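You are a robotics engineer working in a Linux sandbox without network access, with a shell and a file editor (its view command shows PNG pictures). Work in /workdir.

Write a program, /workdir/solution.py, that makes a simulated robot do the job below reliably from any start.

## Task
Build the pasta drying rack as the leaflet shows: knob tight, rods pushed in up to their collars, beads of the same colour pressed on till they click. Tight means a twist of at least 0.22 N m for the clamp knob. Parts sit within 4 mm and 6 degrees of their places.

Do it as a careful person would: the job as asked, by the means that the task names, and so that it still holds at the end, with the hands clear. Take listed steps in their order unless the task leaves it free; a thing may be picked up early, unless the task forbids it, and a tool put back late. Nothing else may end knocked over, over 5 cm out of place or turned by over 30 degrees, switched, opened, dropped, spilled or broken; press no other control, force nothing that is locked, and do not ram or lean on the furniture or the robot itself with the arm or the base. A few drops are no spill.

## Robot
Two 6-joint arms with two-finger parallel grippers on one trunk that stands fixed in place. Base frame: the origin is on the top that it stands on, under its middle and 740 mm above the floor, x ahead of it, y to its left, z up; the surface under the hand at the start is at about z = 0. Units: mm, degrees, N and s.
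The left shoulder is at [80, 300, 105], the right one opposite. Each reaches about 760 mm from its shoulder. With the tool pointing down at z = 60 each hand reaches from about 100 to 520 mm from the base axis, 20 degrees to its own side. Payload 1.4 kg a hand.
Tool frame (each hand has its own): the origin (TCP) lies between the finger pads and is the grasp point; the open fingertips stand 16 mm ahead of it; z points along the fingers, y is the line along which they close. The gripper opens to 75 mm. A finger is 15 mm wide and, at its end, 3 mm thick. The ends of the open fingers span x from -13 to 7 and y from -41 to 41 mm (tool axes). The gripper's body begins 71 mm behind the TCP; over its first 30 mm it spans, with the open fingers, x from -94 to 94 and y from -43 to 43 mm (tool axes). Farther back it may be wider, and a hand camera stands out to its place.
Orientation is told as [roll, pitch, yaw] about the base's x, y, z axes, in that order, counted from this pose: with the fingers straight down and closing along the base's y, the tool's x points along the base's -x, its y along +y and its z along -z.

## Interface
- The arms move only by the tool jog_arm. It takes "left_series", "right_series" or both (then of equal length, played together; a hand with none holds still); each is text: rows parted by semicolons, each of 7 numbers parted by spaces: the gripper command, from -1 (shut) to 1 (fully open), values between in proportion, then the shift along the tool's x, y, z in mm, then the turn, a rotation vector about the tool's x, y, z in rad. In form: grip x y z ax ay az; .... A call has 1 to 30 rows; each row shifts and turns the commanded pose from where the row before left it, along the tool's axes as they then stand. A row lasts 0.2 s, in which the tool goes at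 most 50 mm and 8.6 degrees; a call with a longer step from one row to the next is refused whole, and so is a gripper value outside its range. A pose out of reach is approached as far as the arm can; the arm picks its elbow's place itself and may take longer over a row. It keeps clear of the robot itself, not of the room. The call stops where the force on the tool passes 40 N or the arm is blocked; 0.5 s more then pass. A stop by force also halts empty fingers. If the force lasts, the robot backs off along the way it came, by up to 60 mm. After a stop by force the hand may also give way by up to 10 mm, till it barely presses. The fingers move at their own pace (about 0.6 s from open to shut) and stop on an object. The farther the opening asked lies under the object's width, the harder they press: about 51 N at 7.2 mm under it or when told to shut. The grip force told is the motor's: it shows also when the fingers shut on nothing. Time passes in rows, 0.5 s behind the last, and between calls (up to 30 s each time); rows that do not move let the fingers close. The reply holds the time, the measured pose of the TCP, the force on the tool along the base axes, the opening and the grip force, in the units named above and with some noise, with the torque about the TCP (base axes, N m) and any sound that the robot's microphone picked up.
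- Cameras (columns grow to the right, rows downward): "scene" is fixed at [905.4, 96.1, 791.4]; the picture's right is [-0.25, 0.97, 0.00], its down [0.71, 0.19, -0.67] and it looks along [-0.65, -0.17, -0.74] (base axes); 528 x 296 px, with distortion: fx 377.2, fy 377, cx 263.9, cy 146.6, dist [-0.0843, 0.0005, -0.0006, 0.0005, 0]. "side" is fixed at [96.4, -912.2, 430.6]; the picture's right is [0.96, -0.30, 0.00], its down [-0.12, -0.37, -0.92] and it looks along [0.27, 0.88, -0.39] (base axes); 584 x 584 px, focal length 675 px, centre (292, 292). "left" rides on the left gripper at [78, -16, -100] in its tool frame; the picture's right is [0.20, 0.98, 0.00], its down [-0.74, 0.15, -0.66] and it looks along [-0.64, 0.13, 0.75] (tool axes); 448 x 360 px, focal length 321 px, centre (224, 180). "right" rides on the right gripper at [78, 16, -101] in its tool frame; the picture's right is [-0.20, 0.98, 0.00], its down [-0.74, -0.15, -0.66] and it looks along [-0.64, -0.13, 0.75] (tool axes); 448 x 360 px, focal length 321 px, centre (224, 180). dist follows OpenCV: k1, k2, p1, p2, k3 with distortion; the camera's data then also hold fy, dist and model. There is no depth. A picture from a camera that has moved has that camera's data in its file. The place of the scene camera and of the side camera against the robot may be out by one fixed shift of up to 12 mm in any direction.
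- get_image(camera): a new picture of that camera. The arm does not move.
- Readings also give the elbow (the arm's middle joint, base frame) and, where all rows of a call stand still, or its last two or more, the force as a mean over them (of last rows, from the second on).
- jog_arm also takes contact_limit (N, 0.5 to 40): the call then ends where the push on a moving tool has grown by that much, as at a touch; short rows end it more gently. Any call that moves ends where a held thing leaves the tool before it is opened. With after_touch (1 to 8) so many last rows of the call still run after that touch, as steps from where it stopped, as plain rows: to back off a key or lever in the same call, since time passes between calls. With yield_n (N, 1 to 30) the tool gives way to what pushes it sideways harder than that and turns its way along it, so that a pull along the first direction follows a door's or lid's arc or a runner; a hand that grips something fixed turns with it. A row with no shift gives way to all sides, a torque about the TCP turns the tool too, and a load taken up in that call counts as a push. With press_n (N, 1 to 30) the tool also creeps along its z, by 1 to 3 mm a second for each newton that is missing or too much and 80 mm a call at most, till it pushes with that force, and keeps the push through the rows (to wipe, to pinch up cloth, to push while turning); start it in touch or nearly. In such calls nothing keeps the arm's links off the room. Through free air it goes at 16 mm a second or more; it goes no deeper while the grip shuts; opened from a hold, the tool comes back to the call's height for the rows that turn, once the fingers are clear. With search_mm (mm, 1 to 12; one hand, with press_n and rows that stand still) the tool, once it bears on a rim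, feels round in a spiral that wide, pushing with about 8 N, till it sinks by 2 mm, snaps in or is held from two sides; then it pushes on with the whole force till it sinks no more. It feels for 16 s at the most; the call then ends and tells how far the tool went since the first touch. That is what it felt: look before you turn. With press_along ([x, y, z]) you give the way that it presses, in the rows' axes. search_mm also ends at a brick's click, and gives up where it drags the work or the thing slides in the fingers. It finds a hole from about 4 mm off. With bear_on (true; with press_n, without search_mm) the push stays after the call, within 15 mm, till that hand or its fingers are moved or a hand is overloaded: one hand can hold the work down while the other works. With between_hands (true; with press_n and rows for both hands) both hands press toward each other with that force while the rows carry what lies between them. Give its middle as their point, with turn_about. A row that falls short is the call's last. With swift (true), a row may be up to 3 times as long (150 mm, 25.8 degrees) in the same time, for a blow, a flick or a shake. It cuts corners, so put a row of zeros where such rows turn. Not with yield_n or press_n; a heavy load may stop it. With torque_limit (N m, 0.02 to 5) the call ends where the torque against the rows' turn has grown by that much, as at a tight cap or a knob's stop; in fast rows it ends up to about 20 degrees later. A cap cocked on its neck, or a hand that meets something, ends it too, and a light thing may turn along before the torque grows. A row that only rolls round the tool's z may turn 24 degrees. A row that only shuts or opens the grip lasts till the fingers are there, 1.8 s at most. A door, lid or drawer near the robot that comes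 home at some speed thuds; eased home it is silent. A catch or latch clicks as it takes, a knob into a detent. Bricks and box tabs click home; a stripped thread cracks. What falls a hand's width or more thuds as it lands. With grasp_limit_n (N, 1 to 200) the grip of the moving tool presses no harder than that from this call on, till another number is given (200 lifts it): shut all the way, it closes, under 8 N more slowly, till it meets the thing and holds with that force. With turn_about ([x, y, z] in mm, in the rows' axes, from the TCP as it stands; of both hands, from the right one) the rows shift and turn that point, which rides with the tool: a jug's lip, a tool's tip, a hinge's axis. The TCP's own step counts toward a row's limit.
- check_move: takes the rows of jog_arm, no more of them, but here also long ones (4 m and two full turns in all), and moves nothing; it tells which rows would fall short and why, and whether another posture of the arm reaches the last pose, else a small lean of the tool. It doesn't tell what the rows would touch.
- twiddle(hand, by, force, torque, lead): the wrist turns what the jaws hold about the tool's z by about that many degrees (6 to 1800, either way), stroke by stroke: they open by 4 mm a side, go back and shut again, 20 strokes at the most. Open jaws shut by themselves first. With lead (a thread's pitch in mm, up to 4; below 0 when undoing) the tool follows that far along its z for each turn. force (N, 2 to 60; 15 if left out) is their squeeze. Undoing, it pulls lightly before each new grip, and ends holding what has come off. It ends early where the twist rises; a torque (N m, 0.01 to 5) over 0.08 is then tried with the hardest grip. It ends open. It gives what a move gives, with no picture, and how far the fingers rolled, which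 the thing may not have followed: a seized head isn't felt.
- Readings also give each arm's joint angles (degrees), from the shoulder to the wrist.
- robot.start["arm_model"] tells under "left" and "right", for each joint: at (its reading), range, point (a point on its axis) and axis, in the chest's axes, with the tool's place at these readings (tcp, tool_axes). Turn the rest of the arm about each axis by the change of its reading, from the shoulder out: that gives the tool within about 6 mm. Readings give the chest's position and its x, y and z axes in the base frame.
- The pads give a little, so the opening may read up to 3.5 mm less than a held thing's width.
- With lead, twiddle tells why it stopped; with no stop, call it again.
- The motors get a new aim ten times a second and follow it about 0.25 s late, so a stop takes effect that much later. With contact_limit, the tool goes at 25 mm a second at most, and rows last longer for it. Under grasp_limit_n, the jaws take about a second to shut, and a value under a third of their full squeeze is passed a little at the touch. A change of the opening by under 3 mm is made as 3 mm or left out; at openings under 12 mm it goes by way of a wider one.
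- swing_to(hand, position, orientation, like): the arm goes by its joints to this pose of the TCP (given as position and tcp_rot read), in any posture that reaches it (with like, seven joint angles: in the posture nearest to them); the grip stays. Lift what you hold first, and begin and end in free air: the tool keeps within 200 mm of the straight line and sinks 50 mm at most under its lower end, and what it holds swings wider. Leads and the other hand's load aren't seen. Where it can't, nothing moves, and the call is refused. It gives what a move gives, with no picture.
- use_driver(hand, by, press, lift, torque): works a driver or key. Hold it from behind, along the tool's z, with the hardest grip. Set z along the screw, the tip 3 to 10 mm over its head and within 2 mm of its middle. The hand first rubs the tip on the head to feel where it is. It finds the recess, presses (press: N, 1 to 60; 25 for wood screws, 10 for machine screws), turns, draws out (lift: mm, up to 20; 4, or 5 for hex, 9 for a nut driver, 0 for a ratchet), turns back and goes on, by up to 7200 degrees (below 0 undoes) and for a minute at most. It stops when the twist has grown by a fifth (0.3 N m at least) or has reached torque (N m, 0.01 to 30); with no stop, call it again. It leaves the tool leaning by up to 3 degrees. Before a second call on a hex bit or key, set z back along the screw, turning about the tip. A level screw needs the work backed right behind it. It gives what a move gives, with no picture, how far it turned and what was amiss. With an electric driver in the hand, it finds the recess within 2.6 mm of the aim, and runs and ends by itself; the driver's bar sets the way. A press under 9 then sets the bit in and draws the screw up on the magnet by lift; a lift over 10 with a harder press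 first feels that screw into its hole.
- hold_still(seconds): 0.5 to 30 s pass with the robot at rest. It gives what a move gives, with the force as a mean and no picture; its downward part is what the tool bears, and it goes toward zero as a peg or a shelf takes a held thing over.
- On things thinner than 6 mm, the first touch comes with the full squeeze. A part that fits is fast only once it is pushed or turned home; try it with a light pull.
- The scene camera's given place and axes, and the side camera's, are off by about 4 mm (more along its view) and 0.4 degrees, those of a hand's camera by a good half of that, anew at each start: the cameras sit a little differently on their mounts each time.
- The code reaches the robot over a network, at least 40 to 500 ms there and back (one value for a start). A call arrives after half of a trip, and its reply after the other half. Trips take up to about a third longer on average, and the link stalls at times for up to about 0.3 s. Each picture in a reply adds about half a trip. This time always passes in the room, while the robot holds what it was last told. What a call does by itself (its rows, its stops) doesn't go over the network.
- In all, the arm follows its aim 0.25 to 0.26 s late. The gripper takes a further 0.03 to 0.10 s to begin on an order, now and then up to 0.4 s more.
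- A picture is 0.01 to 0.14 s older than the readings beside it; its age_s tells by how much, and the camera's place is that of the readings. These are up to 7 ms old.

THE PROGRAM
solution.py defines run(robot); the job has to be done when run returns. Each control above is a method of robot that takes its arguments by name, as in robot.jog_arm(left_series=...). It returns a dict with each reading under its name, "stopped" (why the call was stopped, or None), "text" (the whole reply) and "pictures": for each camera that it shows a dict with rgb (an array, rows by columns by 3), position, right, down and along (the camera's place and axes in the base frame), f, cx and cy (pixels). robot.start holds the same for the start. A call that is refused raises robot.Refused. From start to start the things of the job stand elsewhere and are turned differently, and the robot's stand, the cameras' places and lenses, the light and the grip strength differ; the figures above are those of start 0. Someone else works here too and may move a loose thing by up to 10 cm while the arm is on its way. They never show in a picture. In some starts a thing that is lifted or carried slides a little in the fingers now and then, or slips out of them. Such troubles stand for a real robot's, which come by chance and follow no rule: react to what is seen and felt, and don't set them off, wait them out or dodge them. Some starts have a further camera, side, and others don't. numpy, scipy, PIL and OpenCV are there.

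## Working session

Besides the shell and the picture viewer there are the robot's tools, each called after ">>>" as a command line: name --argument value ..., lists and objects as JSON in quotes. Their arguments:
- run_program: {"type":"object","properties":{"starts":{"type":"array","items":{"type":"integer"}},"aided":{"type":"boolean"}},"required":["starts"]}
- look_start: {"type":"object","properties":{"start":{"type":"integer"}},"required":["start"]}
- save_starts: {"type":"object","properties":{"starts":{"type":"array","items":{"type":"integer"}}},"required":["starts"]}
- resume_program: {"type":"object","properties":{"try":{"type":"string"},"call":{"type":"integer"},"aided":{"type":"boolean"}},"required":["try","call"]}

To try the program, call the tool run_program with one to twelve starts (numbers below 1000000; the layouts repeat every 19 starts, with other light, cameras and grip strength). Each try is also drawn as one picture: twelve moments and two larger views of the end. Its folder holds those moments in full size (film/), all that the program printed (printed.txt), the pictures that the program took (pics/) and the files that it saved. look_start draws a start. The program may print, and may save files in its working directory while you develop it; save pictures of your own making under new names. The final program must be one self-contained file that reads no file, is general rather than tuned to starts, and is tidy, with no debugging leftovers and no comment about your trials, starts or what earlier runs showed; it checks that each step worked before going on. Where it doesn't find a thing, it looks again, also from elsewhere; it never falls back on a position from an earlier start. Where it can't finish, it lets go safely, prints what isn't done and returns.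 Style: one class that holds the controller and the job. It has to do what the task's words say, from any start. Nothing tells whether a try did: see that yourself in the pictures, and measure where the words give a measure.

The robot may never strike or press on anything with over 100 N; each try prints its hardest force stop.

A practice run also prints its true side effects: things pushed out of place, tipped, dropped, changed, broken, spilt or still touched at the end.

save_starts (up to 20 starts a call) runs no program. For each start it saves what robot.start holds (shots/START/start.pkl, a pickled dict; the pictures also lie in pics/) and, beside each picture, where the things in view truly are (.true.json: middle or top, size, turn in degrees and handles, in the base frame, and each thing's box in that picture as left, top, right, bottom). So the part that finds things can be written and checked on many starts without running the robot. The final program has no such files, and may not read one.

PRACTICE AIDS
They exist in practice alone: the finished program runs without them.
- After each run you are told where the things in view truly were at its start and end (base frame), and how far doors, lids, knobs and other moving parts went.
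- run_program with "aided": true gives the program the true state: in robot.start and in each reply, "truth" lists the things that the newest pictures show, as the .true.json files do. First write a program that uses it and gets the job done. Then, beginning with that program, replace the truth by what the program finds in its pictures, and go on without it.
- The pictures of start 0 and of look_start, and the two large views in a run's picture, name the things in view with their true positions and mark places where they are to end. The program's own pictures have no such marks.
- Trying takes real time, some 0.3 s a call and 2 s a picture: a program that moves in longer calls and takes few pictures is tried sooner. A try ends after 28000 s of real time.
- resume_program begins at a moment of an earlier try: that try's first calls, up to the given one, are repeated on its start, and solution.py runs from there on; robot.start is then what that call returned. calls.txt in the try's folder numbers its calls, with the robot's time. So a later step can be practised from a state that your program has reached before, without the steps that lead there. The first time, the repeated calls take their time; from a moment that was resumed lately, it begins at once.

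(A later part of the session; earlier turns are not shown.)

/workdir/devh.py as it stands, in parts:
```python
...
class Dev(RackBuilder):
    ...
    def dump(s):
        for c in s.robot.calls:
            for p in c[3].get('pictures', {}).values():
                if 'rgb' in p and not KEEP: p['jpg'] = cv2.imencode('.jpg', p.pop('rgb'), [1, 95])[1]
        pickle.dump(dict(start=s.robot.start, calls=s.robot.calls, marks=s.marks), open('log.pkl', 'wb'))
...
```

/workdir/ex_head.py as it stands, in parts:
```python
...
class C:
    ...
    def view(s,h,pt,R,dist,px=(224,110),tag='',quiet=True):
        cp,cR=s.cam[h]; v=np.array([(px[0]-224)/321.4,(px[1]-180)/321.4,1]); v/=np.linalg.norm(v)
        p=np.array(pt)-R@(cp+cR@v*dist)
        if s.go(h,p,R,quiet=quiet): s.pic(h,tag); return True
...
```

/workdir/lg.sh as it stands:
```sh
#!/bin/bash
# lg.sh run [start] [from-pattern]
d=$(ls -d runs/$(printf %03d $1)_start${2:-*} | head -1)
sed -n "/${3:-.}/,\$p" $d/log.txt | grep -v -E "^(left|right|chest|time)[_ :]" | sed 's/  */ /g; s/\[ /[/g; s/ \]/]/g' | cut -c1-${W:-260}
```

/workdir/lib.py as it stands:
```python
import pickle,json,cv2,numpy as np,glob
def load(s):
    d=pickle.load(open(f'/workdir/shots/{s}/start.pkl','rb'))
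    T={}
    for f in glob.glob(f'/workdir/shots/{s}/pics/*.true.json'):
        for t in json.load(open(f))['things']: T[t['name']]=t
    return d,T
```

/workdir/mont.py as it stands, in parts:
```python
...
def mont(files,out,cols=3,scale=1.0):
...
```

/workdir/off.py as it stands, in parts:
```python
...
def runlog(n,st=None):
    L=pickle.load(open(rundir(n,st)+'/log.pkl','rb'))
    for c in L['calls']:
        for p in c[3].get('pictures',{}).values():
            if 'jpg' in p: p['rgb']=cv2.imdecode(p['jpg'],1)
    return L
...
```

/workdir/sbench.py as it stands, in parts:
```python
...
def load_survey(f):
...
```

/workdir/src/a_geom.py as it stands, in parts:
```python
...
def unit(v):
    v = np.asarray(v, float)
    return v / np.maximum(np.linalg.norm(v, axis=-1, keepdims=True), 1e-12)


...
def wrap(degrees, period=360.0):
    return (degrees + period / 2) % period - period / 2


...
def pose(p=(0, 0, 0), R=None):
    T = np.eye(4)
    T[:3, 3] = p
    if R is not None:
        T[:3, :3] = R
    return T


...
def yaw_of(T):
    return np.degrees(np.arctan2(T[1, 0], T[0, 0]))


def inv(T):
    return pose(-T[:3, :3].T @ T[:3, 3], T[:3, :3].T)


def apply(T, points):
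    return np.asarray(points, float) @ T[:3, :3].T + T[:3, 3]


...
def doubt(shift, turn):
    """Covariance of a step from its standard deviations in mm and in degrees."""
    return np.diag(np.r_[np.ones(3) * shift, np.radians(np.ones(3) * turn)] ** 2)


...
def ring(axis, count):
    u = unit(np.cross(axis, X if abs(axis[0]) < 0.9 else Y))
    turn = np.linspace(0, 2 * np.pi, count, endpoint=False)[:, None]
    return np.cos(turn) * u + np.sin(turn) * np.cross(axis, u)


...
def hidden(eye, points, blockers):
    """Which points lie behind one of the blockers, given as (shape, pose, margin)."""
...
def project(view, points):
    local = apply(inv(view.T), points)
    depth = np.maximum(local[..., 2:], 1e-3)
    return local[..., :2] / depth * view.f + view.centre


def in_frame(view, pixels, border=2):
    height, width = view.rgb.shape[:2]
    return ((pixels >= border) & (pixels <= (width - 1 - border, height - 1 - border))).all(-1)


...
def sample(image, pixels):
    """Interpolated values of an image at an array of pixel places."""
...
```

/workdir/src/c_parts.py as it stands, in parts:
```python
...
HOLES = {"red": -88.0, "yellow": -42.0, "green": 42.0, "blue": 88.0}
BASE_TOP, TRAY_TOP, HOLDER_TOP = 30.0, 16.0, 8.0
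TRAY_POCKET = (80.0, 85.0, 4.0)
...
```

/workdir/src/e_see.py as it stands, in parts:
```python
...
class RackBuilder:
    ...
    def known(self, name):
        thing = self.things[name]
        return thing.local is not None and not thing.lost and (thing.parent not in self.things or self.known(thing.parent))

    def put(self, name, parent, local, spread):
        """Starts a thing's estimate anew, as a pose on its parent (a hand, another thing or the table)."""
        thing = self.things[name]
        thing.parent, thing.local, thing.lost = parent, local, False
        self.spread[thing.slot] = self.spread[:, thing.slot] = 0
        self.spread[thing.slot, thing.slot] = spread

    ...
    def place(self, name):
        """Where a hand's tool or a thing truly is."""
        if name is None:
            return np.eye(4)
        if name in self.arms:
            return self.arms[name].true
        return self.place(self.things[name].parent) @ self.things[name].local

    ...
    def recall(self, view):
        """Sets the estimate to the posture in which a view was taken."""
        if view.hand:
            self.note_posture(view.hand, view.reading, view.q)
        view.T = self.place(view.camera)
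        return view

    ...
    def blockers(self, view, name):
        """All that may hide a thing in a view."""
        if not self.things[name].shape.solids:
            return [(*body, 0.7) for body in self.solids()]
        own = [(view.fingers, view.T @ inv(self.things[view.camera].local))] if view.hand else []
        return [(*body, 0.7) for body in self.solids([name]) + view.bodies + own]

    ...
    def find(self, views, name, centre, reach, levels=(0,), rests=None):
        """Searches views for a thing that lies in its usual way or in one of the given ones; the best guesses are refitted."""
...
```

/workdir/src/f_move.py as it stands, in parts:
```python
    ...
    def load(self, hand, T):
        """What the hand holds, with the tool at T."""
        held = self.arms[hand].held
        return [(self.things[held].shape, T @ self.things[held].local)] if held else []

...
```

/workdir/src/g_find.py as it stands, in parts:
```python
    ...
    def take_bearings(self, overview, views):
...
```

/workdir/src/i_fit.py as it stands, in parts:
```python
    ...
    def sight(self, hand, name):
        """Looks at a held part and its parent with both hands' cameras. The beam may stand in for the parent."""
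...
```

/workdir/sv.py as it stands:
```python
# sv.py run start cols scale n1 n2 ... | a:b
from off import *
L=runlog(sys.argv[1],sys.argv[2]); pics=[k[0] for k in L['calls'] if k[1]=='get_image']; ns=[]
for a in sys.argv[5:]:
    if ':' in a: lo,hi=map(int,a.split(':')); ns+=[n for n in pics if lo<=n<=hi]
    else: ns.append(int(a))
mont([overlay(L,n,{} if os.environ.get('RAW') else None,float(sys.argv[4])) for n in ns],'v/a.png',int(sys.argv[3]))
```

```bash
cd /workdir && W=200 ./lg.sh 36 92 | grep -n "yellow bead" | head -20; W=200 ./lg.sh 36 92 | grep -n "PIC" | head -20; cat src/b_vision.py
```

```text
83: yellow bead True m0.73 n79 d[1. 0.3 0.8] [0.1 0.1 0.8] -> [246.5 159.8 26.] y178.4 t0.0
84: yellow bead True m0.78 n56 d[0. 0.1 0.4] [0. 0. -2.] -> [246.6 159.7 26.] y177.4 t0.0
85: yellow bead True m0.76 n60 d[-1.1 0.4 0.3] [-0. 0.1 -0.4] -> [247. 159.5 26.] y177.3 t0.0
86: find yellow bead True 8.3s [(0.71, [247, 160, 26], 178, 0), (0.71, [247, 160, 26], 178, 0), (0.71, [247, 160, 26], 178, 0), (0.7, [248, 161, 26], 180, 0)]
1080:=== CHECKPOINT fit_bead_yellow bead 566
1081:=== STEP fit_bead_yellow bead t1064 cpu217 01:22:33
1082: LAY ANEW yellow bead
1087: yellow bead True m0.59 n96 d[-0.3 -0.8 0.8] [0. 0. 0.5] -> [247.4 158.9 26.1] y177.2 t0.0
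1090: yellow bead True m0.46 n97 d[0. 0.1 0.6] [0. 0. -0.7] -> [247.4 158.9 26.1] y177.0 t0.0
1097: yellow bead False m0.43 n64 d[-0.2 1.4 -0.2] [6.8 0.1 0.1] -> [246.2 158.2 55.8] y177.1 t0.2
1100: yellow bead True m0.55 n66 d[0.3 -0.2 2.1] [3.1 -0.2 -0.1] -> [317.7 199.9 53.4] y-0.6 t1.4
1107: yellow bead True m0.68 n96 d[2.6 -0.1 0.1] [0.1 -0. -0.8] -> [317.1 194.9 26.] y-0.6 t0.0
1108: LAID yellow bead [317.1 194.9 26.] y-0.6 t0.0 cpu 10
1112: yellow bead True m0.79 n62 d[-0.3 1.3 -0.7] [0. 0. 1.5] -> [316.9 195.5 25.7] y0.1 t0.0
1115: yellow bead True m0.78 n63 d[-0.5 0.2 -0.3] [0. 0. 1.] -> [316.8 195.7 25.6] y0.5 t0.0
1120: yellow bead True m0.81 n31 d[-0. -1.4 -1.1] [-0.2 0. -0.1] -> [315.5 194.5 53.8] y0.3 t0.1
1129: yellow bead True m0.58 n57 d[-0.2 -2.1 -2.7] [-1. -0. -0.] -> [220.2 86.7 140.2] y-1.0 t0.1
1148: yellow bead True m0.76 n28 d[0.2 0.1 0.2] [-0.6 -0. -0.] -> [220.9 87.3 140.2] y-1.0 t0.1
1160: yellow bead True m0.76 n30 d[0.2 2.1 1.8] [0.4 -0.1 0.1] -> [216.6 66.8 151.8] y-0.4 t1.2
1165: ADV yellow bead 10 False aside [0. 0. 0.] from [-1.2 17.1 -3.] to [-2.1 13.7 -5.5]
8:#7 t12 PIC left
10:#10 t14 PIC left
12:#12 t17 PIC left
14:#14 t20 PIC right
16:#17 t22 PIC right
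18:#19 t24 PIC right
47:#21 t39 PIC right
49:#23 t44 PIC right
51:#25 t48 PIC right
53:#27 t50 PIC left
55:#29 t52 PIC left
57:#31 t56 PIC left
115:#35 t92 PIC left
118:#37 t94 PIC left
123:#41 t99 PIC left
127:#44 t110 PIC right
130:#45 t110 PIC left
135:#48 t114 PIC right
138:#49 t114 PIC left
145:#52 t118 PIC right

def ramp(value, low, high):
    return np.clip((value - low) / (high - low), 0, 1)


def paint_maps(rgb):
    """For each paint, how well each pixel agrees with it (0 to 1)."""
    smooth = cv2.GaussianBlur(rgb.astype(np.float32), (0, 0), 0.8)
    level = np.log(smooth + 6)
    warm, gold = level[..., 0] - level[..., 1], level[..., 1] - level[..., 2]
    bright = smooth.max(2)
    washed = ramp(bright, 235, 252)
    maps = {
        "any": np.ones_like(warm),
        "tray": ramp(warm - 0.1 * gold, 0.02, -0.06) * ramp(warm, -0.36, -0.26) * ramp(gold, 0.2, 0.32)
        * ramp(gold, 1.15, 0.95),
        "wood": ramp(gold + 0.25 * washed, 0.5, 0.6) * ramp(gold - 1.5 * warm, 0.05, 0.17) * ramp(bright, 35, 60)
        * ramp(warm + 0.2 * washed, 0.14, 0.22) * ramp(gold - 2 * warm - 0.15 * washed, 0.5, 0.35),
        "brown": ramp(warm, 0.32, 0.42) * ramp(gold - 0.75 * warm, -0.1, 0.1),
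        "dark": ramp(bright, 150, 90) * ramp(warm, -0.04, 0.04) * ramp(warm, 0.34, 0.24) * ramp(gold, 0.62, 0.48),
        "paper": ramp(bright, 70, 110) * ramp(warm, -0.06, 0.0) * ramp(warm + gold, 0.62, 0.48) * ramp(gold, 0.0, 0.08),
        "red": ramp(warm, 0.35, 0.55) * ramp(gold - 0.75 * warm, 0.1, -0.05),
        "yellow": ramp(gold - 2 * warm, 0.35, 0.55) * ramp(warm, -0.06, 0.02) * ramp(gold, 0.55, 0.7)
        * ramp(bright, 50, 90),
        "green": ramp(warm - 0.5 * gold, -0.44, -0.6) * ramp(warm, -0.08, -0.18),
        "blue": ramp(gold + warm, 0.2, -0.05),
    }
    return np.stack([maps[name] for name in PAINTS], -1).astype(np.float32)


def new_view(picture):
    """A picture without its lens's distortion, with the camera's given pose and the paint maps."""
    rgb, centre = np.asarray(picture["rgb"]), np.array([picture["cx"], picture["cy"]]) - 0.5
    if picture.get("dist") is not None:
        lens = np.array([[picture["f"], 0, centre[0]], [0, picture["f"], centre[1]], [0, 0, 1]])
        rgb = cv2.undistort(rgb, lens, np.asarray(picture["dist"], float))
    axes = Rotation.from_matrix(np.array([picture["right"], picture["down"], picture["along"]]).T).as_matrix()
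    smooth = cv2.GaussianBlur(rgb.astype(np.float32), (0, 0), 0.6)
    return SimpleNamespace(T=pose(picture["position"], axes), f=picture["f"], centre=centre, rgb=rgb, smooth=smooth,
                           coarse=np.log(cv2.GaussianBlur(smooth, (0, 0), 1.0) + 30), paints=paint_maps(rgb))


def patched(shots):
    """One picture from (picture, bodies) pairs of a fixed camera, each pixel from where the bodies are farthest."""
    view, rooms = new_view(shots[0][0]), []
    for _, bodies in shots:
        free = np.ones(view.rgb.shape[:2], np.uint8)
        for shape, T in bodies:
            corners = np.clip(project(view, apply(T, shape.cloud)), -5000, 5000).astype(np.int32)
            cv2.fillConvexPoly(free, cv2.convexHull(corners), 0)
        rooms.append(cv2.distanceTransform(free, cv2.DIST_L2, 3) - cv2.distanceTransform(1 - free, cv2.DIST_L2, 3))
    choice = np.argmax(rooms, axis=0)[None, ..., None]
    return dict(shots[0][0], rgb=np.take_along_axis(np.array([shot[0]["rgb"] for shot in shots]), choice, 0)[0])


def paint_at(view, pixels, paints):
    """Agreement of the pixels (one row of them for each entry of paints) with those paints."""
    height, width = view.rgb.shape[:2]
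    column = np.clip(np.rint(pixels[..., 0]), 0, width - 1).astype(int)
    row = np.clip(np.rint(pixels[..., 1]), 0, height - 1).astype(int)
    return view.paints[row, column, paints.reshape((-1,) + (1,) * (pixels.ndim - 2))]


def outline(view, shape, T, blockers):
    """The shape's edge points that the view should show; borders are those at which their paint ends."""
    eye = view.T[:3, 3]
    points, outs, paints = visible_edges(shape, apply(inv(T), eye))
    world = apply(T, points)
    pixels = project(view, world)
    keep = in_frame(view, pixels, 4) & ((world - eye) @ view.T[:3, 2] > 20)
    keep[keep] = ~hidden(eye, world[keep], [(shape, T, -0.55), *blockers])
    world, outs = world[keep], outs[keep] @ T[:3, :3].T
    beyond = 2 * (world + 2 * outs) - eye
    alike = [(shape, T, 0), *(body for body in blockers if body[0].paint == shape.paint)]
    borders = (paints[keep] > 0) & ((paints[keep] != shape.paint) | ~hidden(eye, beyond, alike))
    return SimpleNamespace(points=points[keep], pixels=pixels[keep], normals=unit((outs @ view.T[:3, :3])[:, :2]),
                           outs=outs, paints=paints[keep], borders=borders, share=keep.sum() / max(len(keep), 1))


def edge_profiles(view, edges, reach):
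    """For the places along each edge point's normal: their worth with and nearly without the paint, and offsets."""
    steps = np.arange(-reach - 2, reach + 3)
    line = edges.pixels[:, None] + steps[:, None] * edges.normals[:, None]
    along = edges.normals[:, None, ::-1] * (1.2, -1.2)
    colour = sum(sample(view.smooth, line + k * along) for k in (-1, 0, 1)) / 3
    slope = np.linalg.norm(colour[:, 2:] - colour[:, :-2], axis=2)
    before, middle, after = slope[:, :-2], slope[:, 1:-1], slope[:, 2:]
    peak = (middle >= before) & (middle > after)
    places = steps[2:-2] + np.where(peak, 0.5 * (after - before) / np.maximum(2 * middle - before - after, 1e-3), 0)
    contrast = middle / (colour[:, 2:-2].mean(2) + 30)
    own = paint_at(view, line[:, 2:-2] - 2 * edges.normals[:, None], edges.paints)
    own *= 1 - edges.borders[:, None] * paint_at(view, line[:, 2:-2] + 2.5 * edges.normals[:, None], edges.paints)
    strength = peak * ramp(contrast, 0.05, 0.2) * in_frame(view, line[:, 2:-2])
    return strength * (0.35 + 0.65 * own), strength * (0.75 + 0.25 * own), places


def edge_slopes(view, T, edges):
    """How far each edge point moves along its normal, in pixels, for a nudge of the shape."""
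    in_view = inv(view.T) @ T
    local = apply(in_view, edges.points)
    n, depth = edges.normals, local[:, 2:]
    push = np.c_[n, -(n * local[:, :2]).sum(1, keepdims=True) / depth] * view.f / depth @ in_view[:3, :3]
    return np.c_[push, np.cross(edges.points, push)]


def fit_edges(view, shape, start, expected, spread, blockers, reach=8):
    """Fits a shape to the picture's edges, from start on, held to expected by the covariance spread."""
    T, firmness = start, np.linalg.inv(spread + np.diag([1e-4] * 3 + [1e-8] * 3))
    for reach in (reach, max(reach // 2, 3), 3, 2):
        edges = outline(view, shape, T, blockers)
        if len(edges.points) < 10:
            return None
        worth, strength, places = edge_profiles(view, edges, reach + 1)
        slopes, pull = edge_slopes(view, T, edges), offset(T, expected)
        rows, step = np.arange(len(worth)), np.zeros(6)
        for width in np.geomspace(reach * 0.6, max(reach * 0.2, 0.6), 5):
            miss = places - (slopes @ step)[:, None]
            votes = worth / (1 + (miss / width) ** 2) ** 2
            best = votes.argmax(1)
            weight = votes[rows, best] / (0.6 + width) ** 2
            information = slopes.T @ (slopes * weight[:, None])
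            step = np.linalg.solve(information + firmness, slopes.T @ (weight * places[rows, best]) + firmness @ pull)
        T = nudge(T, step)
    support = (strength * np.exp(-(miss / 1.3) ** 2)).max(1)
    colours = paint_at(view, edges.pixels - 2 * edges.normals, edges.paints)[edges.paints >= PAINTS.index("red")]
    return SimpleNamespace(T=T, information=information, match=support.mean(), count=len(support), edges=edges,
                           support=support, colours=colours)


def best_fit(view, shape, starts, expected, spread, blockers, reach):
    fits = [fit_edges(view, shape, start, expected, spread, blockers, reach) for start in starts]
    return max(filter(None, fits), key=lambda fit: fit.match * fit.count ** 0.3, default=None)


def sight_doubt(view, fit):
    """How wrong a fit's distance may be, since blur and rounded edges change a thing's size in the picture."""
    sight = apply(inv(fit.T), view.T[:3, 3]) - fit.edges.points.mean(0)
    sight = np.r_[sight * 0.6 / np.ptp(fit.edges.pixels, axis=0).mean(), 0, 0, 0]
    return np.outer(sight, sight)


def border_score(view, inner, outer, paints):
    """For points just inside and outside of a border: how well the picture shows the paint ending there."""
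    inner, outer = project(view, inner), project(view, outer)
    seen = in_frame(view, inner) & in_frame(view, outer)
    contrast = ramp(np.linalg.norm(sample(view.coarse, inner) - sample(view.coarse, outer), axis=-1), 0.08, 0.3)
    return (seen * (0.3 * contrast + 0.7 * (paint_at(view, inner, paints) - paint_at(view, outer, paints)))).sum(0)


def border_points(view, shape, T, count):
    """Some points on a shape's borders, whether in the picture or not, their ways outward and their paints."""
    wide = SimpleNamespace(T=pose(view.T[:3, 3], align(Z, T[:3, 3] - view.T[:3, 3])), f=0.1, centre=view.centre,
                           rgb=view.rgb)
    edges = outline(wide, shape, T, [])
    rows = np.flatnonzero(edges.borders)
    if len(rows):
        shares = np.cumsum(np.bincount(edges.paints[rows])[edges.paints[rows]] ** -0.6)
        rows = rows[np.searchsorted(shares, np.linspace(0, shares[-1], count))]
    return apply(T, edges.points[rows]), edges.outs[rows], edges.paints[rows]


def search_places(view, shape, rests, centre, reach, step, count=5):
    """The likeliest poses of a shape that lies as one of the rests, shifted to within reach of centre."""
    cells = int(np.ceil(reach / 80))
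    middles = (np.arange(cells) - (cells - 1) / 2) * 2 * reach / cells
    shifts, found = grid(*[np.arange(-reach / cells, reach / cells + 1, step)] * 2, 0), []
    for middle, rest in product(grid(centre[0] + middles, centre[1] + middles, 0), rests):
        points, outs, paints = border_points(view, shape, shifted(rest, middle), 60)
        points, outs = points[:, None] + shifts, 0.7 * step * outs[:, None]
        score = border_score(view, points - outs, points + outs, paints) / 60
        found.append((score.max(), shifted(rest, middle + shifts[score.argmax()])))
    return sorted(found, key=lambda entry: -entry[0])[:count]


def search_tilt(views, bodies):
    """The turn of a camera, the same in all of its views, by which they agree best with the known bodies."""
    turns = Rotation.from_rotvec(np.radians(grid(*[np.arange(-9, 9.1, 0.75)] * 2, np.arange(-7.5, 8, 1.5))))
    score = 0
    for view, (shape, T) in product(views, bodies):
        points, outs, paints = border_points(view, shape, T, 50)
        ends = [np.einsum("kji,nj->nki", turns.as_matrix(), apply(inv(view.T), points + side * outs))
                for side in (-6, 6)]
        score = score + border_score(view, *(apply(view.T, end) for end in ends), paints)
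    return turns[score.argmax()].as_matrix()
```

```bash
cd /workdir && cat > crop.py <<'E'
# crop.py run start name n1 n2 ... : crops around estimated thing
from off import *
L=runlog(sys.argv[1],sys.argv[2])
E
cat off.py; cat devh.py; cat sbench.py
```

```text
# offline: load the whole source + harness, replay recorded calls
import sys,glob,pickle,os
for _f in sorted(glob.glob('/workdir/src/[a-y]_*.py')): globals().setdefault('_src',[]).append(open(_f).read())
exec(compile(''.join(_src)+open('/workdir/devh.py').read(),'src','exec'))
from mont import mont
from lib import load
from dev import draw,rundir,tpose
from shapes_dev import NAMES
LOG=sys.stdout; CKS=False
def runlog(n,st=None):
    L=pickle.load(open(rundir(n,st)+'/log.pkl','rb'))
    for c in L['calls']:
        for p in c[3].get('pictures',{}).values():
            if 'jpg' in p: p['rgb']=cv2.imdecode(p['jpg'],1)
    return L
class Replay:
    Refused=RuntimeError
    def __init__(s,L): s.start=L['start']; s.it=iter(L['calls']); s.fake=not any(c[2].get('camera')=='scene' for c in L['calls'])
    def __getattr__(s,k):
        def call(**kw):
            if kw.get('camera')=='scene' and s.fake: return s.start
            c=next(s.it); assert c[1]==k,(c[0],c[1],k); return c[3]
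        return call
def truth_poses(t):
    o={NAMES[n][0]:tpose(v,NAMES[n][2],NAMES[n][1]) for n,v in t.items() if n in NAMES}
    if 'pasta drying rack leaflet' in t: o['leaflet']=tpose(t['pasta drying rack leaflet'],0,90)@pose((-96.5,0,0))
    return o
def overlay(L,n,marks=None,scale=1,crop=None,gamma=.7):
    c=[c for c in L['calls'] if c[0]==n][0]; cam=c[2]['camera']; v=SimpleNamespace(rgb=c[3]['pictures'][cam]['rgb']); it=[]
    for name,ok,px,sup in (L['marks'] if marks is None else marks).get(n,[]):
        it+=[(px[sup>.25],(255,0,0) if ok else (255,255,0)),(px[sup<=.25],(0,0,255))]
    im=draw(v,it,scale,crop,gamma,cam in HANDS); cv2.putText(im,'%d %s'%(n,cam),(4,16),0,.55,(0,255,255),2); return im
def ck(n,tag,st=None):
    k,d=pickle.load(open(rundir(n,st)+'/ck_%s.pkl'%tag,'rb')); c=Dev.__new__(Dev); c.__dict__.update(d); upgrade(c); return c
def errors(c,T):
    o=[]
    for n,P in T.items():
        if not c.known(n): o.append(n+' MISSING'); continue
        per=1 if n in('disc','knob') else 180 if n in ('base','post') else 360
        o.append('%s %s %.0f'%(n,(c.place(n)-P)[:3,3].round().astype(int),wrap(yaw_of(c.place(n))-yaw_of(P),per)))
    return ' | '.join(o)


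# ======================= DEV HARNESS =======================
import pickle, time, traceback, os
np.set_printoptions(linewidth=200, suppress=True, precision=2)
class Rec:
    def __init__(s, robot, n0=0):
        s.r = robot; s.start = robot.start; s.Refused = robot.Refused; s.calls = []; s.n = n0; s.truth = {}; s.t = 0; s.see(robot.start)
    def see(s, r):
        tr = r.get('truth') or []
        if isinstance(tr, dict): tr = tr['things']
        for t in tr: s.truth[t['name']] = dict(t, n=s.n)
        s.t = r.get('time', s.t)
    def __getattr__(s, k):
        f = getattr(s.r, k)
        def call(**kw):
            r = f(**kw); s.n += 1; s.see(r); s.calls.append((s.n, k, kw, dict(r))); return r
        return call
LOG = None
def say(*a):
    global LOG
    if LOG is None: LOG = open('log.txt', 'w')
    print(*a, file=LOG, flush=True)
def fmt(T): return '%s y%.1f t%.1f' % (T[:3, 3].round(1), yaw_of(T), angle(T[:3, 2], Z))
_fit = fit_edges; FITS = []
def fit_edges(*a, **k):
    f = _fit(*a, **k); FITS.append(f); return f
class Dev(RackBuilder):
    marks = {}
    def picture(s, hand):
        v = super().picture(hand); v.n = s.robot.n; say('#%d t%.0f PIC %s' % (v.n, s.robot.t, hand)); return v
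    def track(s, view, name, *a, **k):
        FITS.clear(); T0 = inv(view.T) @ s.place(name); W0 = s.place(name); r = super().track(view, name, *a, **k)
        F = [f for f in FITS if f]
        if F:
            f = max(F, key=lambda f: f.match * f.count ** .3); o = offset(W0, f.T)
            s.marks.setdefault(getattr(view, 'n', 0), []).append((name, r, f.edges.pixels.astype(np.float32), f.support.astype(np.float32)))
            if name not in ('tray', 'holder') or not r or np.abs(o[:3]).max() > 2:
                say('    %-12s %s m%.2f n%d d%s %s -> %s' % (name, r, f.match, f.count, o[:3].round(1), np.degrees(o[3:]).round(1), fmt(s.place(name))))
        return r
    def judge(s, views, name, T, give):
        r = super().judge(views, name, T, give); s.worths.append((round(float(r[0]), 2), T[:3, 3].round().astype(int).tolist(), round(yaw_of(T)), round(angle(T[:3, 2], Z)))); return r
    def advance(s, hand, name, local, probe, aside):
        a = s.off_seat(name); r = super().advance(hand, name, local, probe, aside); say('   ADV', name, probe, r, 'aside', np.round(aside + np.zeros(3), 1), 'from', a.round(1), 'to', s.off_seat(name).round(1)); return r
    def rub(s, hand, name, force, reach=0):
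        a = s.off_seat(name); super().rub(hand, name, force, reach); say('   RUB', name, force, 'from', a.round(1), 'to', s.off_seat(name).round(1))
    def lay_anew(s, name, gives):
        t = time.process_time(); say('   LAY ANEW', name); super().lay_anew(name, gives); say('   LAID', name, fmt(s.place(name)), 'cpu %.0f' % (time.process_time() - t))
    def find(s, view, name, *a, **k):
        t = time.time(); s.worths = []; r = super().find(view, name, *a, **k); say('   find', name, r, '%.1fs' % (time.time() - t), sorted(s.worths)[::-1][:4]); return r
    def drive(s, ways, **o):
        p0 = {h: s.arms[h].true[:3, 3] for h in ways}; r = super().drive(ways, **o)
        known = ('time', 'left', 'right', 'chest')
        extra = [l[:110] for l in r['text'].split('\n') if not l.startswith(known) or 'reach' in l or ' hand' in l]
        for h, poses in ways.items():
            a = s.arms[h]
            say('#%d t%.0f %s %dr %s d%s at%s dq%s F%s M%s g%.1f %s' % (s.robot.n, s.robot.t, h[0], len(poses), {k: np.round(v, 2).tolist() for k, v in o.items()} or '', (a.true[:3, 3] - p0[h]).round(1), a.true[:3, 3].round(1),
                (s.aimed(h) - a.q).round(1), a.force, r[h + '_moment'], a.gap, ' | '.join(extra)))
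        return r
    def truth(s, *names):
        for k, v in s.robot.truth.items():
            if any(all(w in k for w in n.split()) for n in names) and 'holder' not in k: say('      TRUTH', k, v['centre'], 'yaw', v['yaw'], 'tilt', v['tilt'], v['foot_top_z'], '@%d' % v['n'])
    def attempt(s, step, *a):
        tag = '_'.join([step.__name__, *map(str, a)])
        if step.__name__ == 'fit' and 'red bead' in s.fitted: tag = 'check_' + a[0]
        if tag in s.__dict__.setdefault('passed', []): return True
        s.mark(tag); say('=== STEP', tag, 't%.0f cpu%.0f' % (s.robot.t, time.process_time()), time.strftime('%H:%M:%S')); r = super().attempt(step, *a)
        say('=== END', tag, r); s.compare(); s.dump()
        if r: s.passed.append(tag)
        if tag == STOP: raise SystemExit
        return r
    def recover(s):
        say('=== RECOVER'); s.compare(); return super().recover()
    def compare(s):
        o = []
        for k, v in s.robot.truth.items():
            if k in TRUE_NAMES and v['n'] > s.__dict__.get('compared', -1) and s.things[TRUE_NAMES[k]].local is not None:
                n = TRUE_NAMES[k]; e = apply(s.place(n), s.things[n].shape.centre)
                key = (v['centre'], v['yaw'], v['tilt'])
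                if s.__dict__.setdefault('told', {}).get(n) != key or np.abs(e - v['centre']).max() > 3.5:
                    o.append('%s %s y%.0f t%.0f e%s' % (n, np.round(v['centre']).astype(int), v['yaw'], v['tilt'], (e - v['centre']).round().astype(int)))
                s.told[n] = key
        s.compared = s.robot.n; say('      TRUTH', ' | '.join(o))
    def mark(s, tag):
        if not CKS: return
        d = {k: v for k, v in s.__dict__.items() if k != 'robot'}
        pickle.dump((s.robot.n, d), open('ck_%s.pkl' % tag.replace(' ', '_'), 'wb')); say('=== CHECKPOINT', tag, s.robot.n)
    def dump(s):
        for c in s.robot.calls:
            for p in c[3].get('pictures', {}).values():
                if 'rgb' in p and not KEEP: p['jpg'] = cv2.imencode('.jpg', p.pop('rgb'), [1, 95])[1]
        pickle.dump(dict(start=s.robot.start, calls=s.robot.calls, marks=s.marks), open('log.pkl', 'wb'))
def upgrade(c):
    c.__dict__.setdefault("guard", 26); c.__dict__.setdefault("swerve", 0)
    for a in c.arms.values():
        a.__dict__.setdefault('width', 0)
        for l in a.links: l.guard = ARM_GUARD
    c.__dict__.setdefault('fitted', set())
    for n, t in c.things.items():
        w = n.split(); f = globals().get(w[-1] + '_shape')
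        if f: t.shape = f(*w[:-1])
        elif w[-1] == 'fingers': t.shape = finger_outline()
        t.shape.__dict__.setdefault('guard', 0)
def run(robot):
    if RESUME:
        n, d = pickle.load(open(RESUME, 'rb')); c = Dev.__new__(Dev); c.__dict__.update(d); c.robot = Rec(robot, n)
        if 'left_position' in robot.start: c.read(robot.start)
        c.marks = {}; upgrade(c)
    else: c = Dev(Rec(robot))
    try: script(c)
    except BaseException: say(traceback.format_exc()); print(traceback.format_exc()[-700:])
    c.dump(); print('calls', c.robot.n, 'pics', sum(k[1] == 'get_image' for k in c.robot.calls), 'cpu %.0f' % time.process_time())
KEEP = False; RESUME = None; CKS = True; STOP = None
TRUE_NAMES = {'pasta rack base': 'base', 'pasta rack post': 'post', 'pasta rack beam': 'beam', 'clamp disc': 'disc', 'clamp knob': 'knob',
              **{c + ' drying rod': c + ' rod' for c in HOLES}, **{c + ' end bead': c + ' bead' for c in HOLES}}
_need = need
def need(condition, complaint):
    if not condition: say('!!! FAIL', complaint)
    _need(condition, complaint)
def script(c): c.build()
# survey bench: python3 sbench.py make | run [names]
from off import *
import off
def make():
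    for d in sorted(glob.glob('runs/*')):
        if not os.path.exists(d+'/log.txt'): continue
        t=open(d+'/log.txt').read()
        if 'STEP survey' not in t or os.path.exists('sb/%s.pkl'%d[5:]): continue
        m=re.search(r'CHECKPOINT fit_post (\d+)',t)
        if not m: continue
        L=pickle.load(open(d+'/log.pkl','rb')); L['calls']=L['calls'][:int(m[1])]; L.pop('marks')
        pickle.dump(L,open('sb/%s.pkl'%d[5:],'wb'))
class Stub:
    Refused=RuntimeError
    def __init__(s,start): s.start=start
    def get_image(s,**k): return s.next
def load_survey(f):
    L=pickle.load(open(f,'rb')); st=Stub(L['start']); c=Dev(Rec(st)); shots=[]; V={h:[] for h in HANDS}
    for n,k,kw,r in L['calls']:
        for p in r.get('pictures',{}).values():
            if 'jpg' in p: p['rgb']=cv2.imdecode(p['jpg'],1)
        if k=='jog_arm':
            c.read(r); c.robot.see(r)
        else:
            st.next=r
            if kw['camera']=='scene': shots.append(c.scene_shot())
            else: V[kw['camera']].append(c.picture(kw['camera']))
    ov=new_view(patched(shots)); ov.camera,ov.hand,ov.bodies='scene camera',None,[]
    return c,ov,{h:V[h][:3] for h in HANDS},V['right'][3:6],V['left'][3:6],truth_poses(c.robot.truth)
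if __name__=='__main__':
    if sys.argv[1]=='make': make(); sys.exit()
    off.LOG=sys.stdout if os.environ.get('V') else open('/dev/null','w')
    for f in sorted(glob.glob('sb/*.pkl'))[int(os.environ.get('P',0))::int(os.environ.get('N',1))]:
        if sys.argv[2:] and not any(a in f for a in sys.argv[2:]): continue
        c,ov,views,rods,parts,T=load_survey(f); t=time.process_time()
        c.take_bearings(ov,views); c.put('post','tray',pose(TRAY_POCKET),doubt(0,0)); c.things['post'].lost=True; k=''; c.find_parts(rods,parts,[ov]+views['left'])
        print(f[3:-4],k,'%.0fs'%(time.process_time()-t),errors(c,T),flush=True)
```

```bash
cd /workdir && RAW=1 python3 sv.py 36 92 3 1.5 27 29 31 570 572 578
```

```text
(no output)
```

View /workdir/v/a.png

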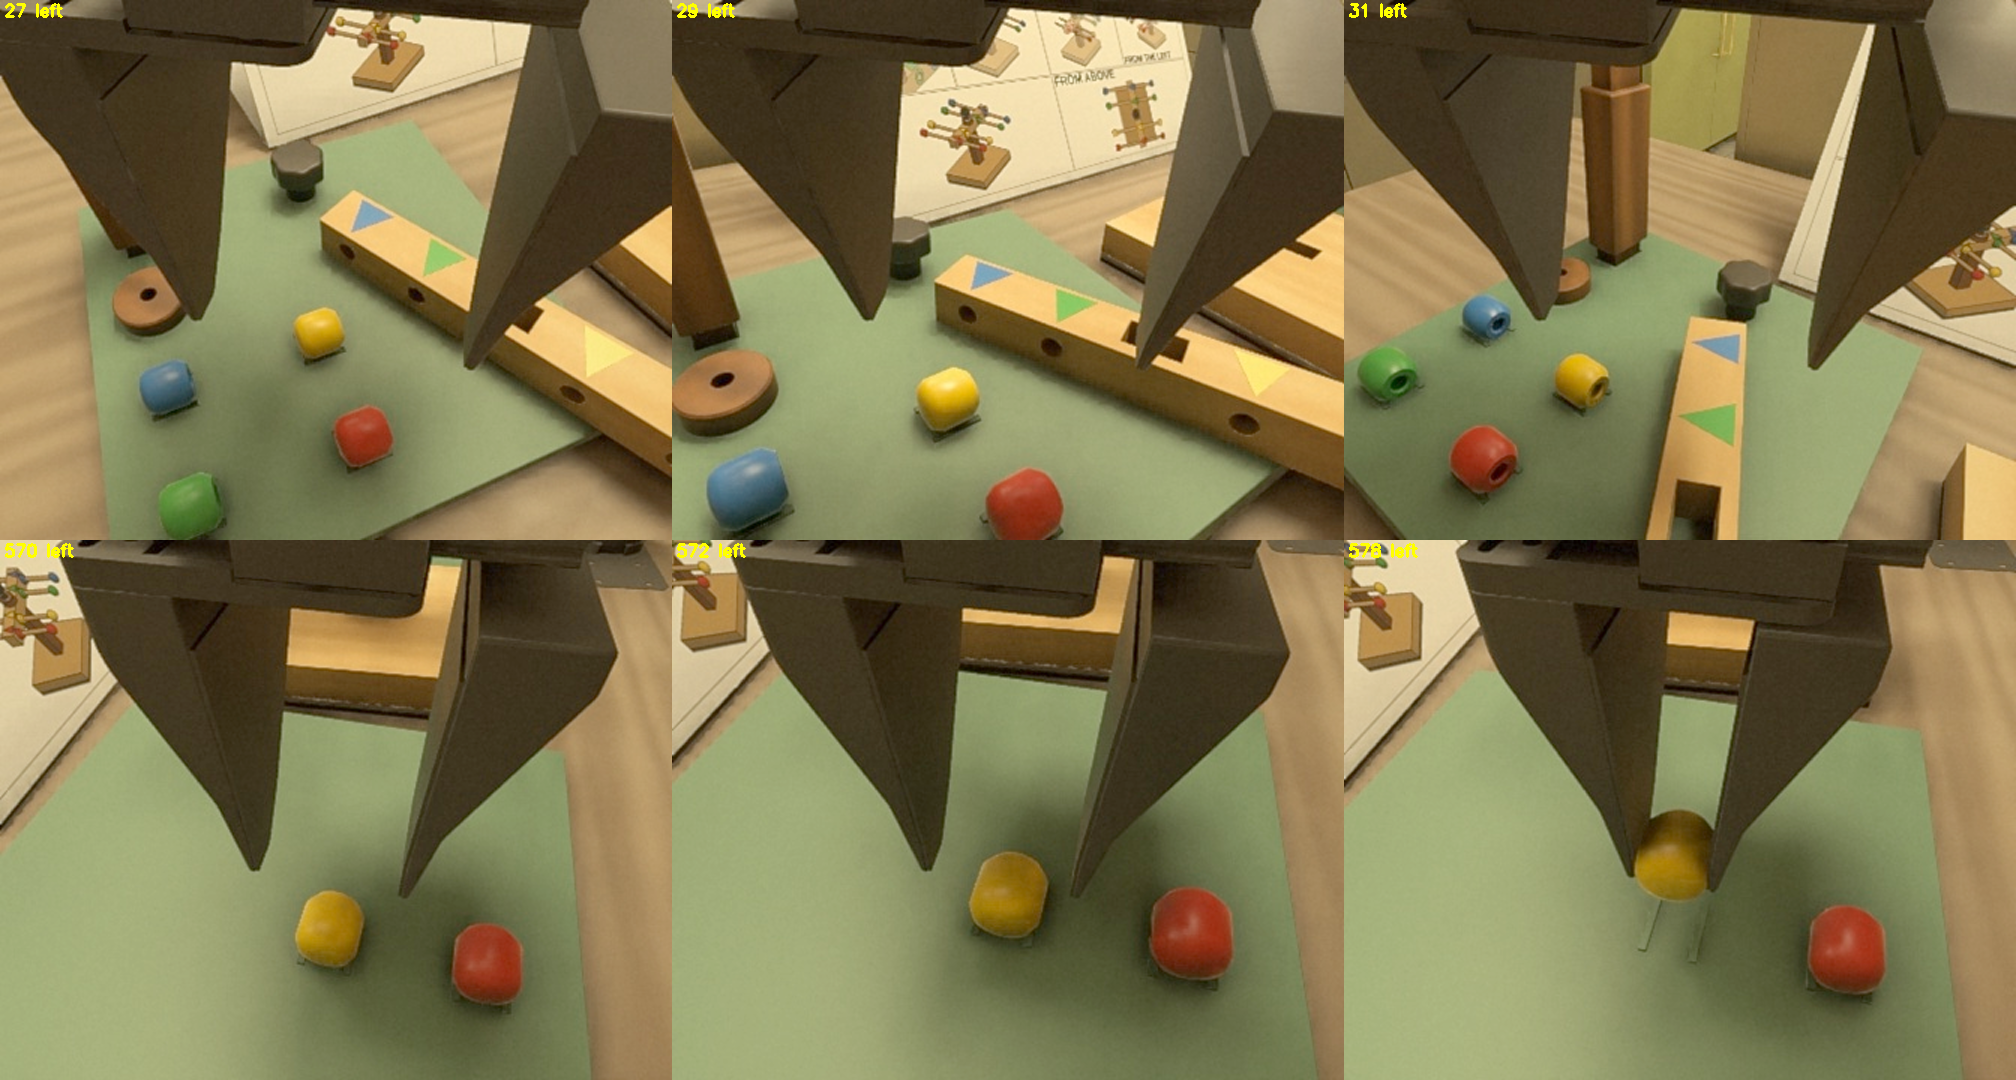

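```bash
cd /workdir && rm crop.py && grep -n "^def " src/a_geom.py && sed -n '/^def sample/,/^def /p;/^def hidden/,/^def /p;/^def ring/,/^def /p' src/a_geom.py; python3 sbench.py make; ls sb | wc -l; ls runs | tail -30
```

```text
19:def need(condition, complaint):
27:def unit(v):
32:def rot(vector):
37:def spin(axis, degrees):
41:def rotvec(R):
48:def angle(a, b):
52:def wrap(degrees, period=360.0):
56:def align(a, b):
61:def pose(p=(0, 0, 0), R=None):
69:def flat(x, y, z, yaw):
73:def yaw_of(T):
77:def inv(T):
81:def apply(T, points):
85:def nudge(T, step):
90:def offset(A, B):
96:def adjoint(T):
103:def doubt(shift, turn):
108:def level_doubt(T, shift, turn):
114:def surprise(step, spread):
118:def size_of(step):
123:def shifted(T, v):
127:def turned(T, R, pivot):
132:def slid(T, goal):
137:def blend(A, B, share):
142:def heading(yaw, lean, roll=0.0):
149:def new_shape(paint="any", guard=0.0):
157:def add_solid(shape, corners, spacing=5.0):
171:def add_edge_points(shape, paint, *columns, soft=False, bevel=0.0):
179:def add_edge(shape, paint, a, b, face_a, face_b, inward, bevel=0.0):
187:def add_outline(shape, paint, corners, normal, inside=True):
196:def add_box(shape, paint, low, high, bevel=0.0, bottom=True):
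210:def ring(axis, count):
216:def add_circle(shape, paint, centre, axis, radius, inside=True):
222:def add_lathe(shape, paint, axis, profile, rims=(), soft=()):
240:def grid(xs, ys, zs):
244:def rectangle(half_x, half_y, z):
248:def visible_edges(shape, eye):
275:def hidden(eye, points, blockers):
294:def gap_between(first, second, limit):
309:def project(view, points):
315:def in_frame(view, pixels, border=2):
320:def ray(view, pixel):
326:def on_level(view, pixel, z):
332:def sample(image, pixels):
def ring(axis, count):
    u = unit(np.cross(axis, X if abs(axis[0]) < 0.9 else Y))
    turn = np.linspace(0, 2 * np.pi, count, endpoint=False)[:, None]
    return np.cos(turn) * u + np.sin(turn) * np.cross(axis, u)


def add_circle(shape, paint, centre, axis, radius, inside=True):
def hidden(eye, points, blockers):
    """Which points lie behind one of the blockers, given as (shape, pose, margin)."""
    result = np.zeros(len(points), bool)
    for shape, T, margin in blockers:
        start, rays = apply(inv(T), eye), (points - eye) @ T[:3, :3]
        share = np.clip(rays @ (shape.centre - start) / (rays * rays).sum(1), 0, 1)[:, None]
        if not (np.linalg.norm(start + share * rays - shape.centre, axis=1) < shape.radius + 2).any():
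            continue
        for planes in shape.solids:
            height = planes[:, :3] @ start + planes[:, 3] - margin
            slope = rays @ planes[:, :3].T
            slope[np.abs(slope) < 1e-9] = 1e-9
            cross = -height / slope
            enter = np.maximum(np.where(slope < 0, cross, 0).max(1), 0)
            leave = np.minimum(np.where(slope > 0, cross, 1).min(1), 1)
            result |= enter < leave
    return result


def gap_between(first, second, limit):
def sample(image, pixels):
    """Interpolated values of an image at an array of pixel places."""
    places = np.clip(pixels, -9, 9999).astype(np.float32).reshape(-1, 1, 2)
    parts = [cv2.remap(image, places[i:i + 30000], None, cv2.INTER_LINEAR, borderMode=cv2.BORDER_REPLICATE)
             for i in range(0, len(places), 30000)]
    values = np.concatenate(parts) if parts else np.zeros(0, np.float32)
    return values.reshape(pixels.shape[:-1] + image.shape[2:])

25
027_start5
028_start5
029_start5
030_start5
031_start20
031_start29
031_start38
031_start47
032_start3
033_start24
033_start28
033_start33
033_start41
034_start41
035_start21
035_start25
035_start26
035_start30
035_start35
035_start39
035_start57
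035_start60
036_start76
036_start78
036_start79
036_start83
036_start84
036_start85
036_start90
036_start92
```

```bash
cd /workdir && cat > t40.py <<'E'
# collect bead sightings (view crop data + pose) from survey bench and from the bead steps
from sbench import *
import off
off.LOG=open('/dev/null','w')
out=[]
def keep(tag,c,view,name):
    T=c.place(name); out.append(dict(tag=tag,name=name,rgb=view.rgb,VT=view.T.copy(),f=view.f,centre=view.centre,T=T,blockers=[(b[0],b[1],b[2]) for b in c.blockers(view,name)]))
P=int(sys.argv[1])
for f in sorted(glob.glob('sb/*.pkl'))[P::2]:
    c,ov,views,rods,parts,T=load_survey(f)
    c.take_bearings(ov,views); c.put('post','tray',pose(TRAY_POCKET),doubt(0,0)); c.things['post'].lost=True
    for name in ('beam',*(k+' bead' for k in HOLES)): c.find(parts,name,c.place('tray')[:3,3],140,[TRAY_TOP])
    print(f,[(k,round(wrap(yaw_of(c.place(k+' bead'))-yaw_of(c.place('tray'))))) for k in HOLES if c.known(k+' bead')],round(yaw_of(c.place('tray'))),flush=True)
    for v in parts:
        c.recall(v)
        for k in HOLES:
            if c.known(k+' bead'): keep(f[3:-4]+' %d'%v.n,c,v,k+' bead')
pickle.dump(out,open('beads%d.pkl'%P,'wb'))
E
(python3 t40.py 0 > t40a.txt 2>&1 &  python3 t40.py 1 > t40b.txt 2>&1; wait); cat t40a.txt t40b.txt
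```

```text
sb/030_start5.pkl [('red', 179), ('yellow', 0), ('green', 2), ('blue', 2)] 0
sb/031_start29.pkl [('red', 0), ('yellow', 0), ('green', 2), ('blue', 3)] 3
sb/031_start47.pkl [('red', -1), ('yellow', 177), ('green', 3), ('blue', 3)] -2
sb/033_start28.pkl [('red', -173), ('yellow', 178), ('green', 2), ('blue', 3)] -2
sb/033_start41.pkl [('red', -5), ('yellow', 2), ('green', 2), ('blue', 2)] 0
sb/035_start25.pkl [('red', 0), ('yellow', 8), ('green', 2), ('blue', 2)] 5
sb/035_start30.pkl [('red', -4), ('yellow', 1), ('green', 2), ('blue', 2)] 0
sb/035_start39.pkl [('red', -180), ('yellow', -179), ('green', -4), ('blue', 3)] 0
sb/035_start60.pkl [('red', -4), ('yellow', 1), ('green', 4), ('blue', 3)] 0
sb/036_start78.pkl [('red', -3), ('yellow', 179), ('green', 3), ('blue', 3)] -1
sb/036_start83.pkl [('red', -4), ('yellow', 1), ('green', 1), ('blue', -5)] 2
sb/036_start85.pkl [('red', -3), ('yellow', 1), ('green', 4), ('blue', 2)] -2
sb/036_start92.pkl [('red', 178), ('yellow', 179), ('green', 2), ('blue', 2)] -5
sb/031_start20.pkl [('red', -3), ('yellow', 1), ('green', 2), ('blue', 2)] 0
sb/031_start38.pkl [('red', -4), ('yellow', -1), ('green', 2), ('blue', 3)] 0
sb/033_start24.pkl [('red', 0), ('yellow', 0), ('green', 3), ('blue', 2)] 0
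sb/033_start33.pkl [('red', -1), ('yellow', 1), ('green', 3), ('blue', 2)] -6
sb/035_start21.pkl [('red', -1), ('yellow', 177), ('green', 3), ('blue', 2)] -1
sb/035_start26.pkl [('red', -1), ('yellow', 0), ('green', 2), ('blue', 3)] 1
sb/035_start35.pkl [('red', -3), ('yellow', 178), ('green', 3), ('blue', 2)] -4
sb/035_start57.pkl [('red', -2), ('yellow', 1), ('green', 2), ('blue', 2)] 0
sb/036_start76.pkl [('red', 0), ('yellow', -1), ('green', 3), ('blue', 3)] 0
sb/036_start79.pkl [('red', -1), ('yellow', 2), ('green', 2), ('blue', 0)] 0
sb/036_start84.pkl [('red', -173), ('yellow', 180), ('green', 3), ('blue', 2)] -2
sb/036_start90.pkl [('red', -3), ('yellow', 0), ('green', 3), ('blue', 3)] -6
```

```bash
cd /workdir && cat > t41.py <<'E'
from off import *
D=pickle.load(open('beads0.pkl','rb'))+pickle.load(open('beads1.pkl','rb'))
rows=[];ims=[]
for d in D:
    view=SimpleNamespace(T=d['VT'],f=d['f'],centre=d['centre'],rgb=d['rgb'],smooth=cv2.GaussianBlur(d['rgb'].astype(np.float32),(0,0),0.6))
    T=d['T']; sight=unit(apply(inv(T),view.T[:3,3])); end=np.sign(sight[1])
    pts=apply(T,10.6*end*Y+np.vstack([2*ring(Y,12),6.3*ring(Y,12)])); px=project(view,pts)
    if abs(sight[1])<0.2 or not in_frame(view,px).all() or hidden(view.T[:3,3],pts,d['blockers']).any(): continue
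    b=sample(view.smooth,px).sum(1).reshape(2,-1)
    truly=(T[:3,1]*end)[1]<0   # the facing end points to -y: has the bore
    m=np.log(np.median(b[1])/np.median(b[0])); m2=np.log(np.percentile(b[1],30)/np.median(b[0]))
    rows.append((truly,abs(sight[1]),m,m2,d['tag'],d['name'],abs(wrap(yaw_of(T)))>90))
    c=px.mean(0); M=np.array([[4,0,60-4*c[0]],[0,4,60-4*c[1]]]); im=cv2.warpAffine(view.rgb,M,(120,120),flags=cv2.INTER_CUBIC)[...,::-1].copy()
    for p in px: cv2.circle(im,tuple(np.rint(p*4+M[:,2]).astype(int)),1,(255,255,255),-1)
    cv2.putText(im,'%.2f %.2f %s'%(abs(sight[1]),m2,'F'*rows[-1][-1]),(2,12),0,.4,(255,255,255),1); ims.append((truly,abs(sight[1]),im))
for t in (0,1):
    for lo,hi in ((.2,.3),(.3,.4),(.4,.5),(.5,.6),(.6,1)):
        R=[r for r in rows if r[0]==t and lo<=r[1]<hi]
        if R: print(t,lo,hi,len(R),np.percentile([r[2] for r in R],[0,10,50,90,100]),np.percentile([r[3] for r in R],[0,10,50,90,100]))
ims.sort(key=lambda e:e[:2]); mont([e[2] for e in ims],'v/a.png',15)
E
python3 t41.py; cat mont.py
```

```text
import sys,cv2,numpy as np,os
def mont(files,out,cols=3,scale=1.0):
    ims=[]
    for f in files:
        im=cv2.imread(f) if isinstance(f,str) else f
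        im=cv2.resize(im,None,fx=scale,fy=scale,interpolation=cv2.INTER_CUBIC)
        if isinstance(f,str): cv2.putText(im,os.path.basename(f)[:-4],(4,16),0,0.55,(0,255,255),1)
        ims.append(im)
    h=max(i.shape[0] for i in ims); w=max(i.shape[1] for i in ims)
    rows=(len(ims)+cols-1)//cols
    M=np.zeros((rows*h,cols*w,3),np.uint8)
    for k,im in enumerate(ims): M[(k//cols)*h:(k//cols)*h+im.shape[0],(k%cols)*w:(k%cols)*w+im.shape[1]]=im
    cv2.imwrite(out,M)
if __name__=='__main__':
    mont(sys.argv[3:],'/workdir/v/a.png',int(sys.argv[1]),float(sys.argv[2]))Traceback (most recent call last):
  File "/workdir/t41.py", line 15, in <module>
    cv2.putText(im,'%.2f %.2f %s'%(abs(sight[1]),m2,'F'*rows[-1][-1]),(2,12),0,.4,(255,255,255),1); ims.append((truly,abs(sight[1]),im))
                                                    ~~~^~~~~~~~~~~~~
TypeError: can't multiply sequence by non-int of type 'numpy.bool'
```

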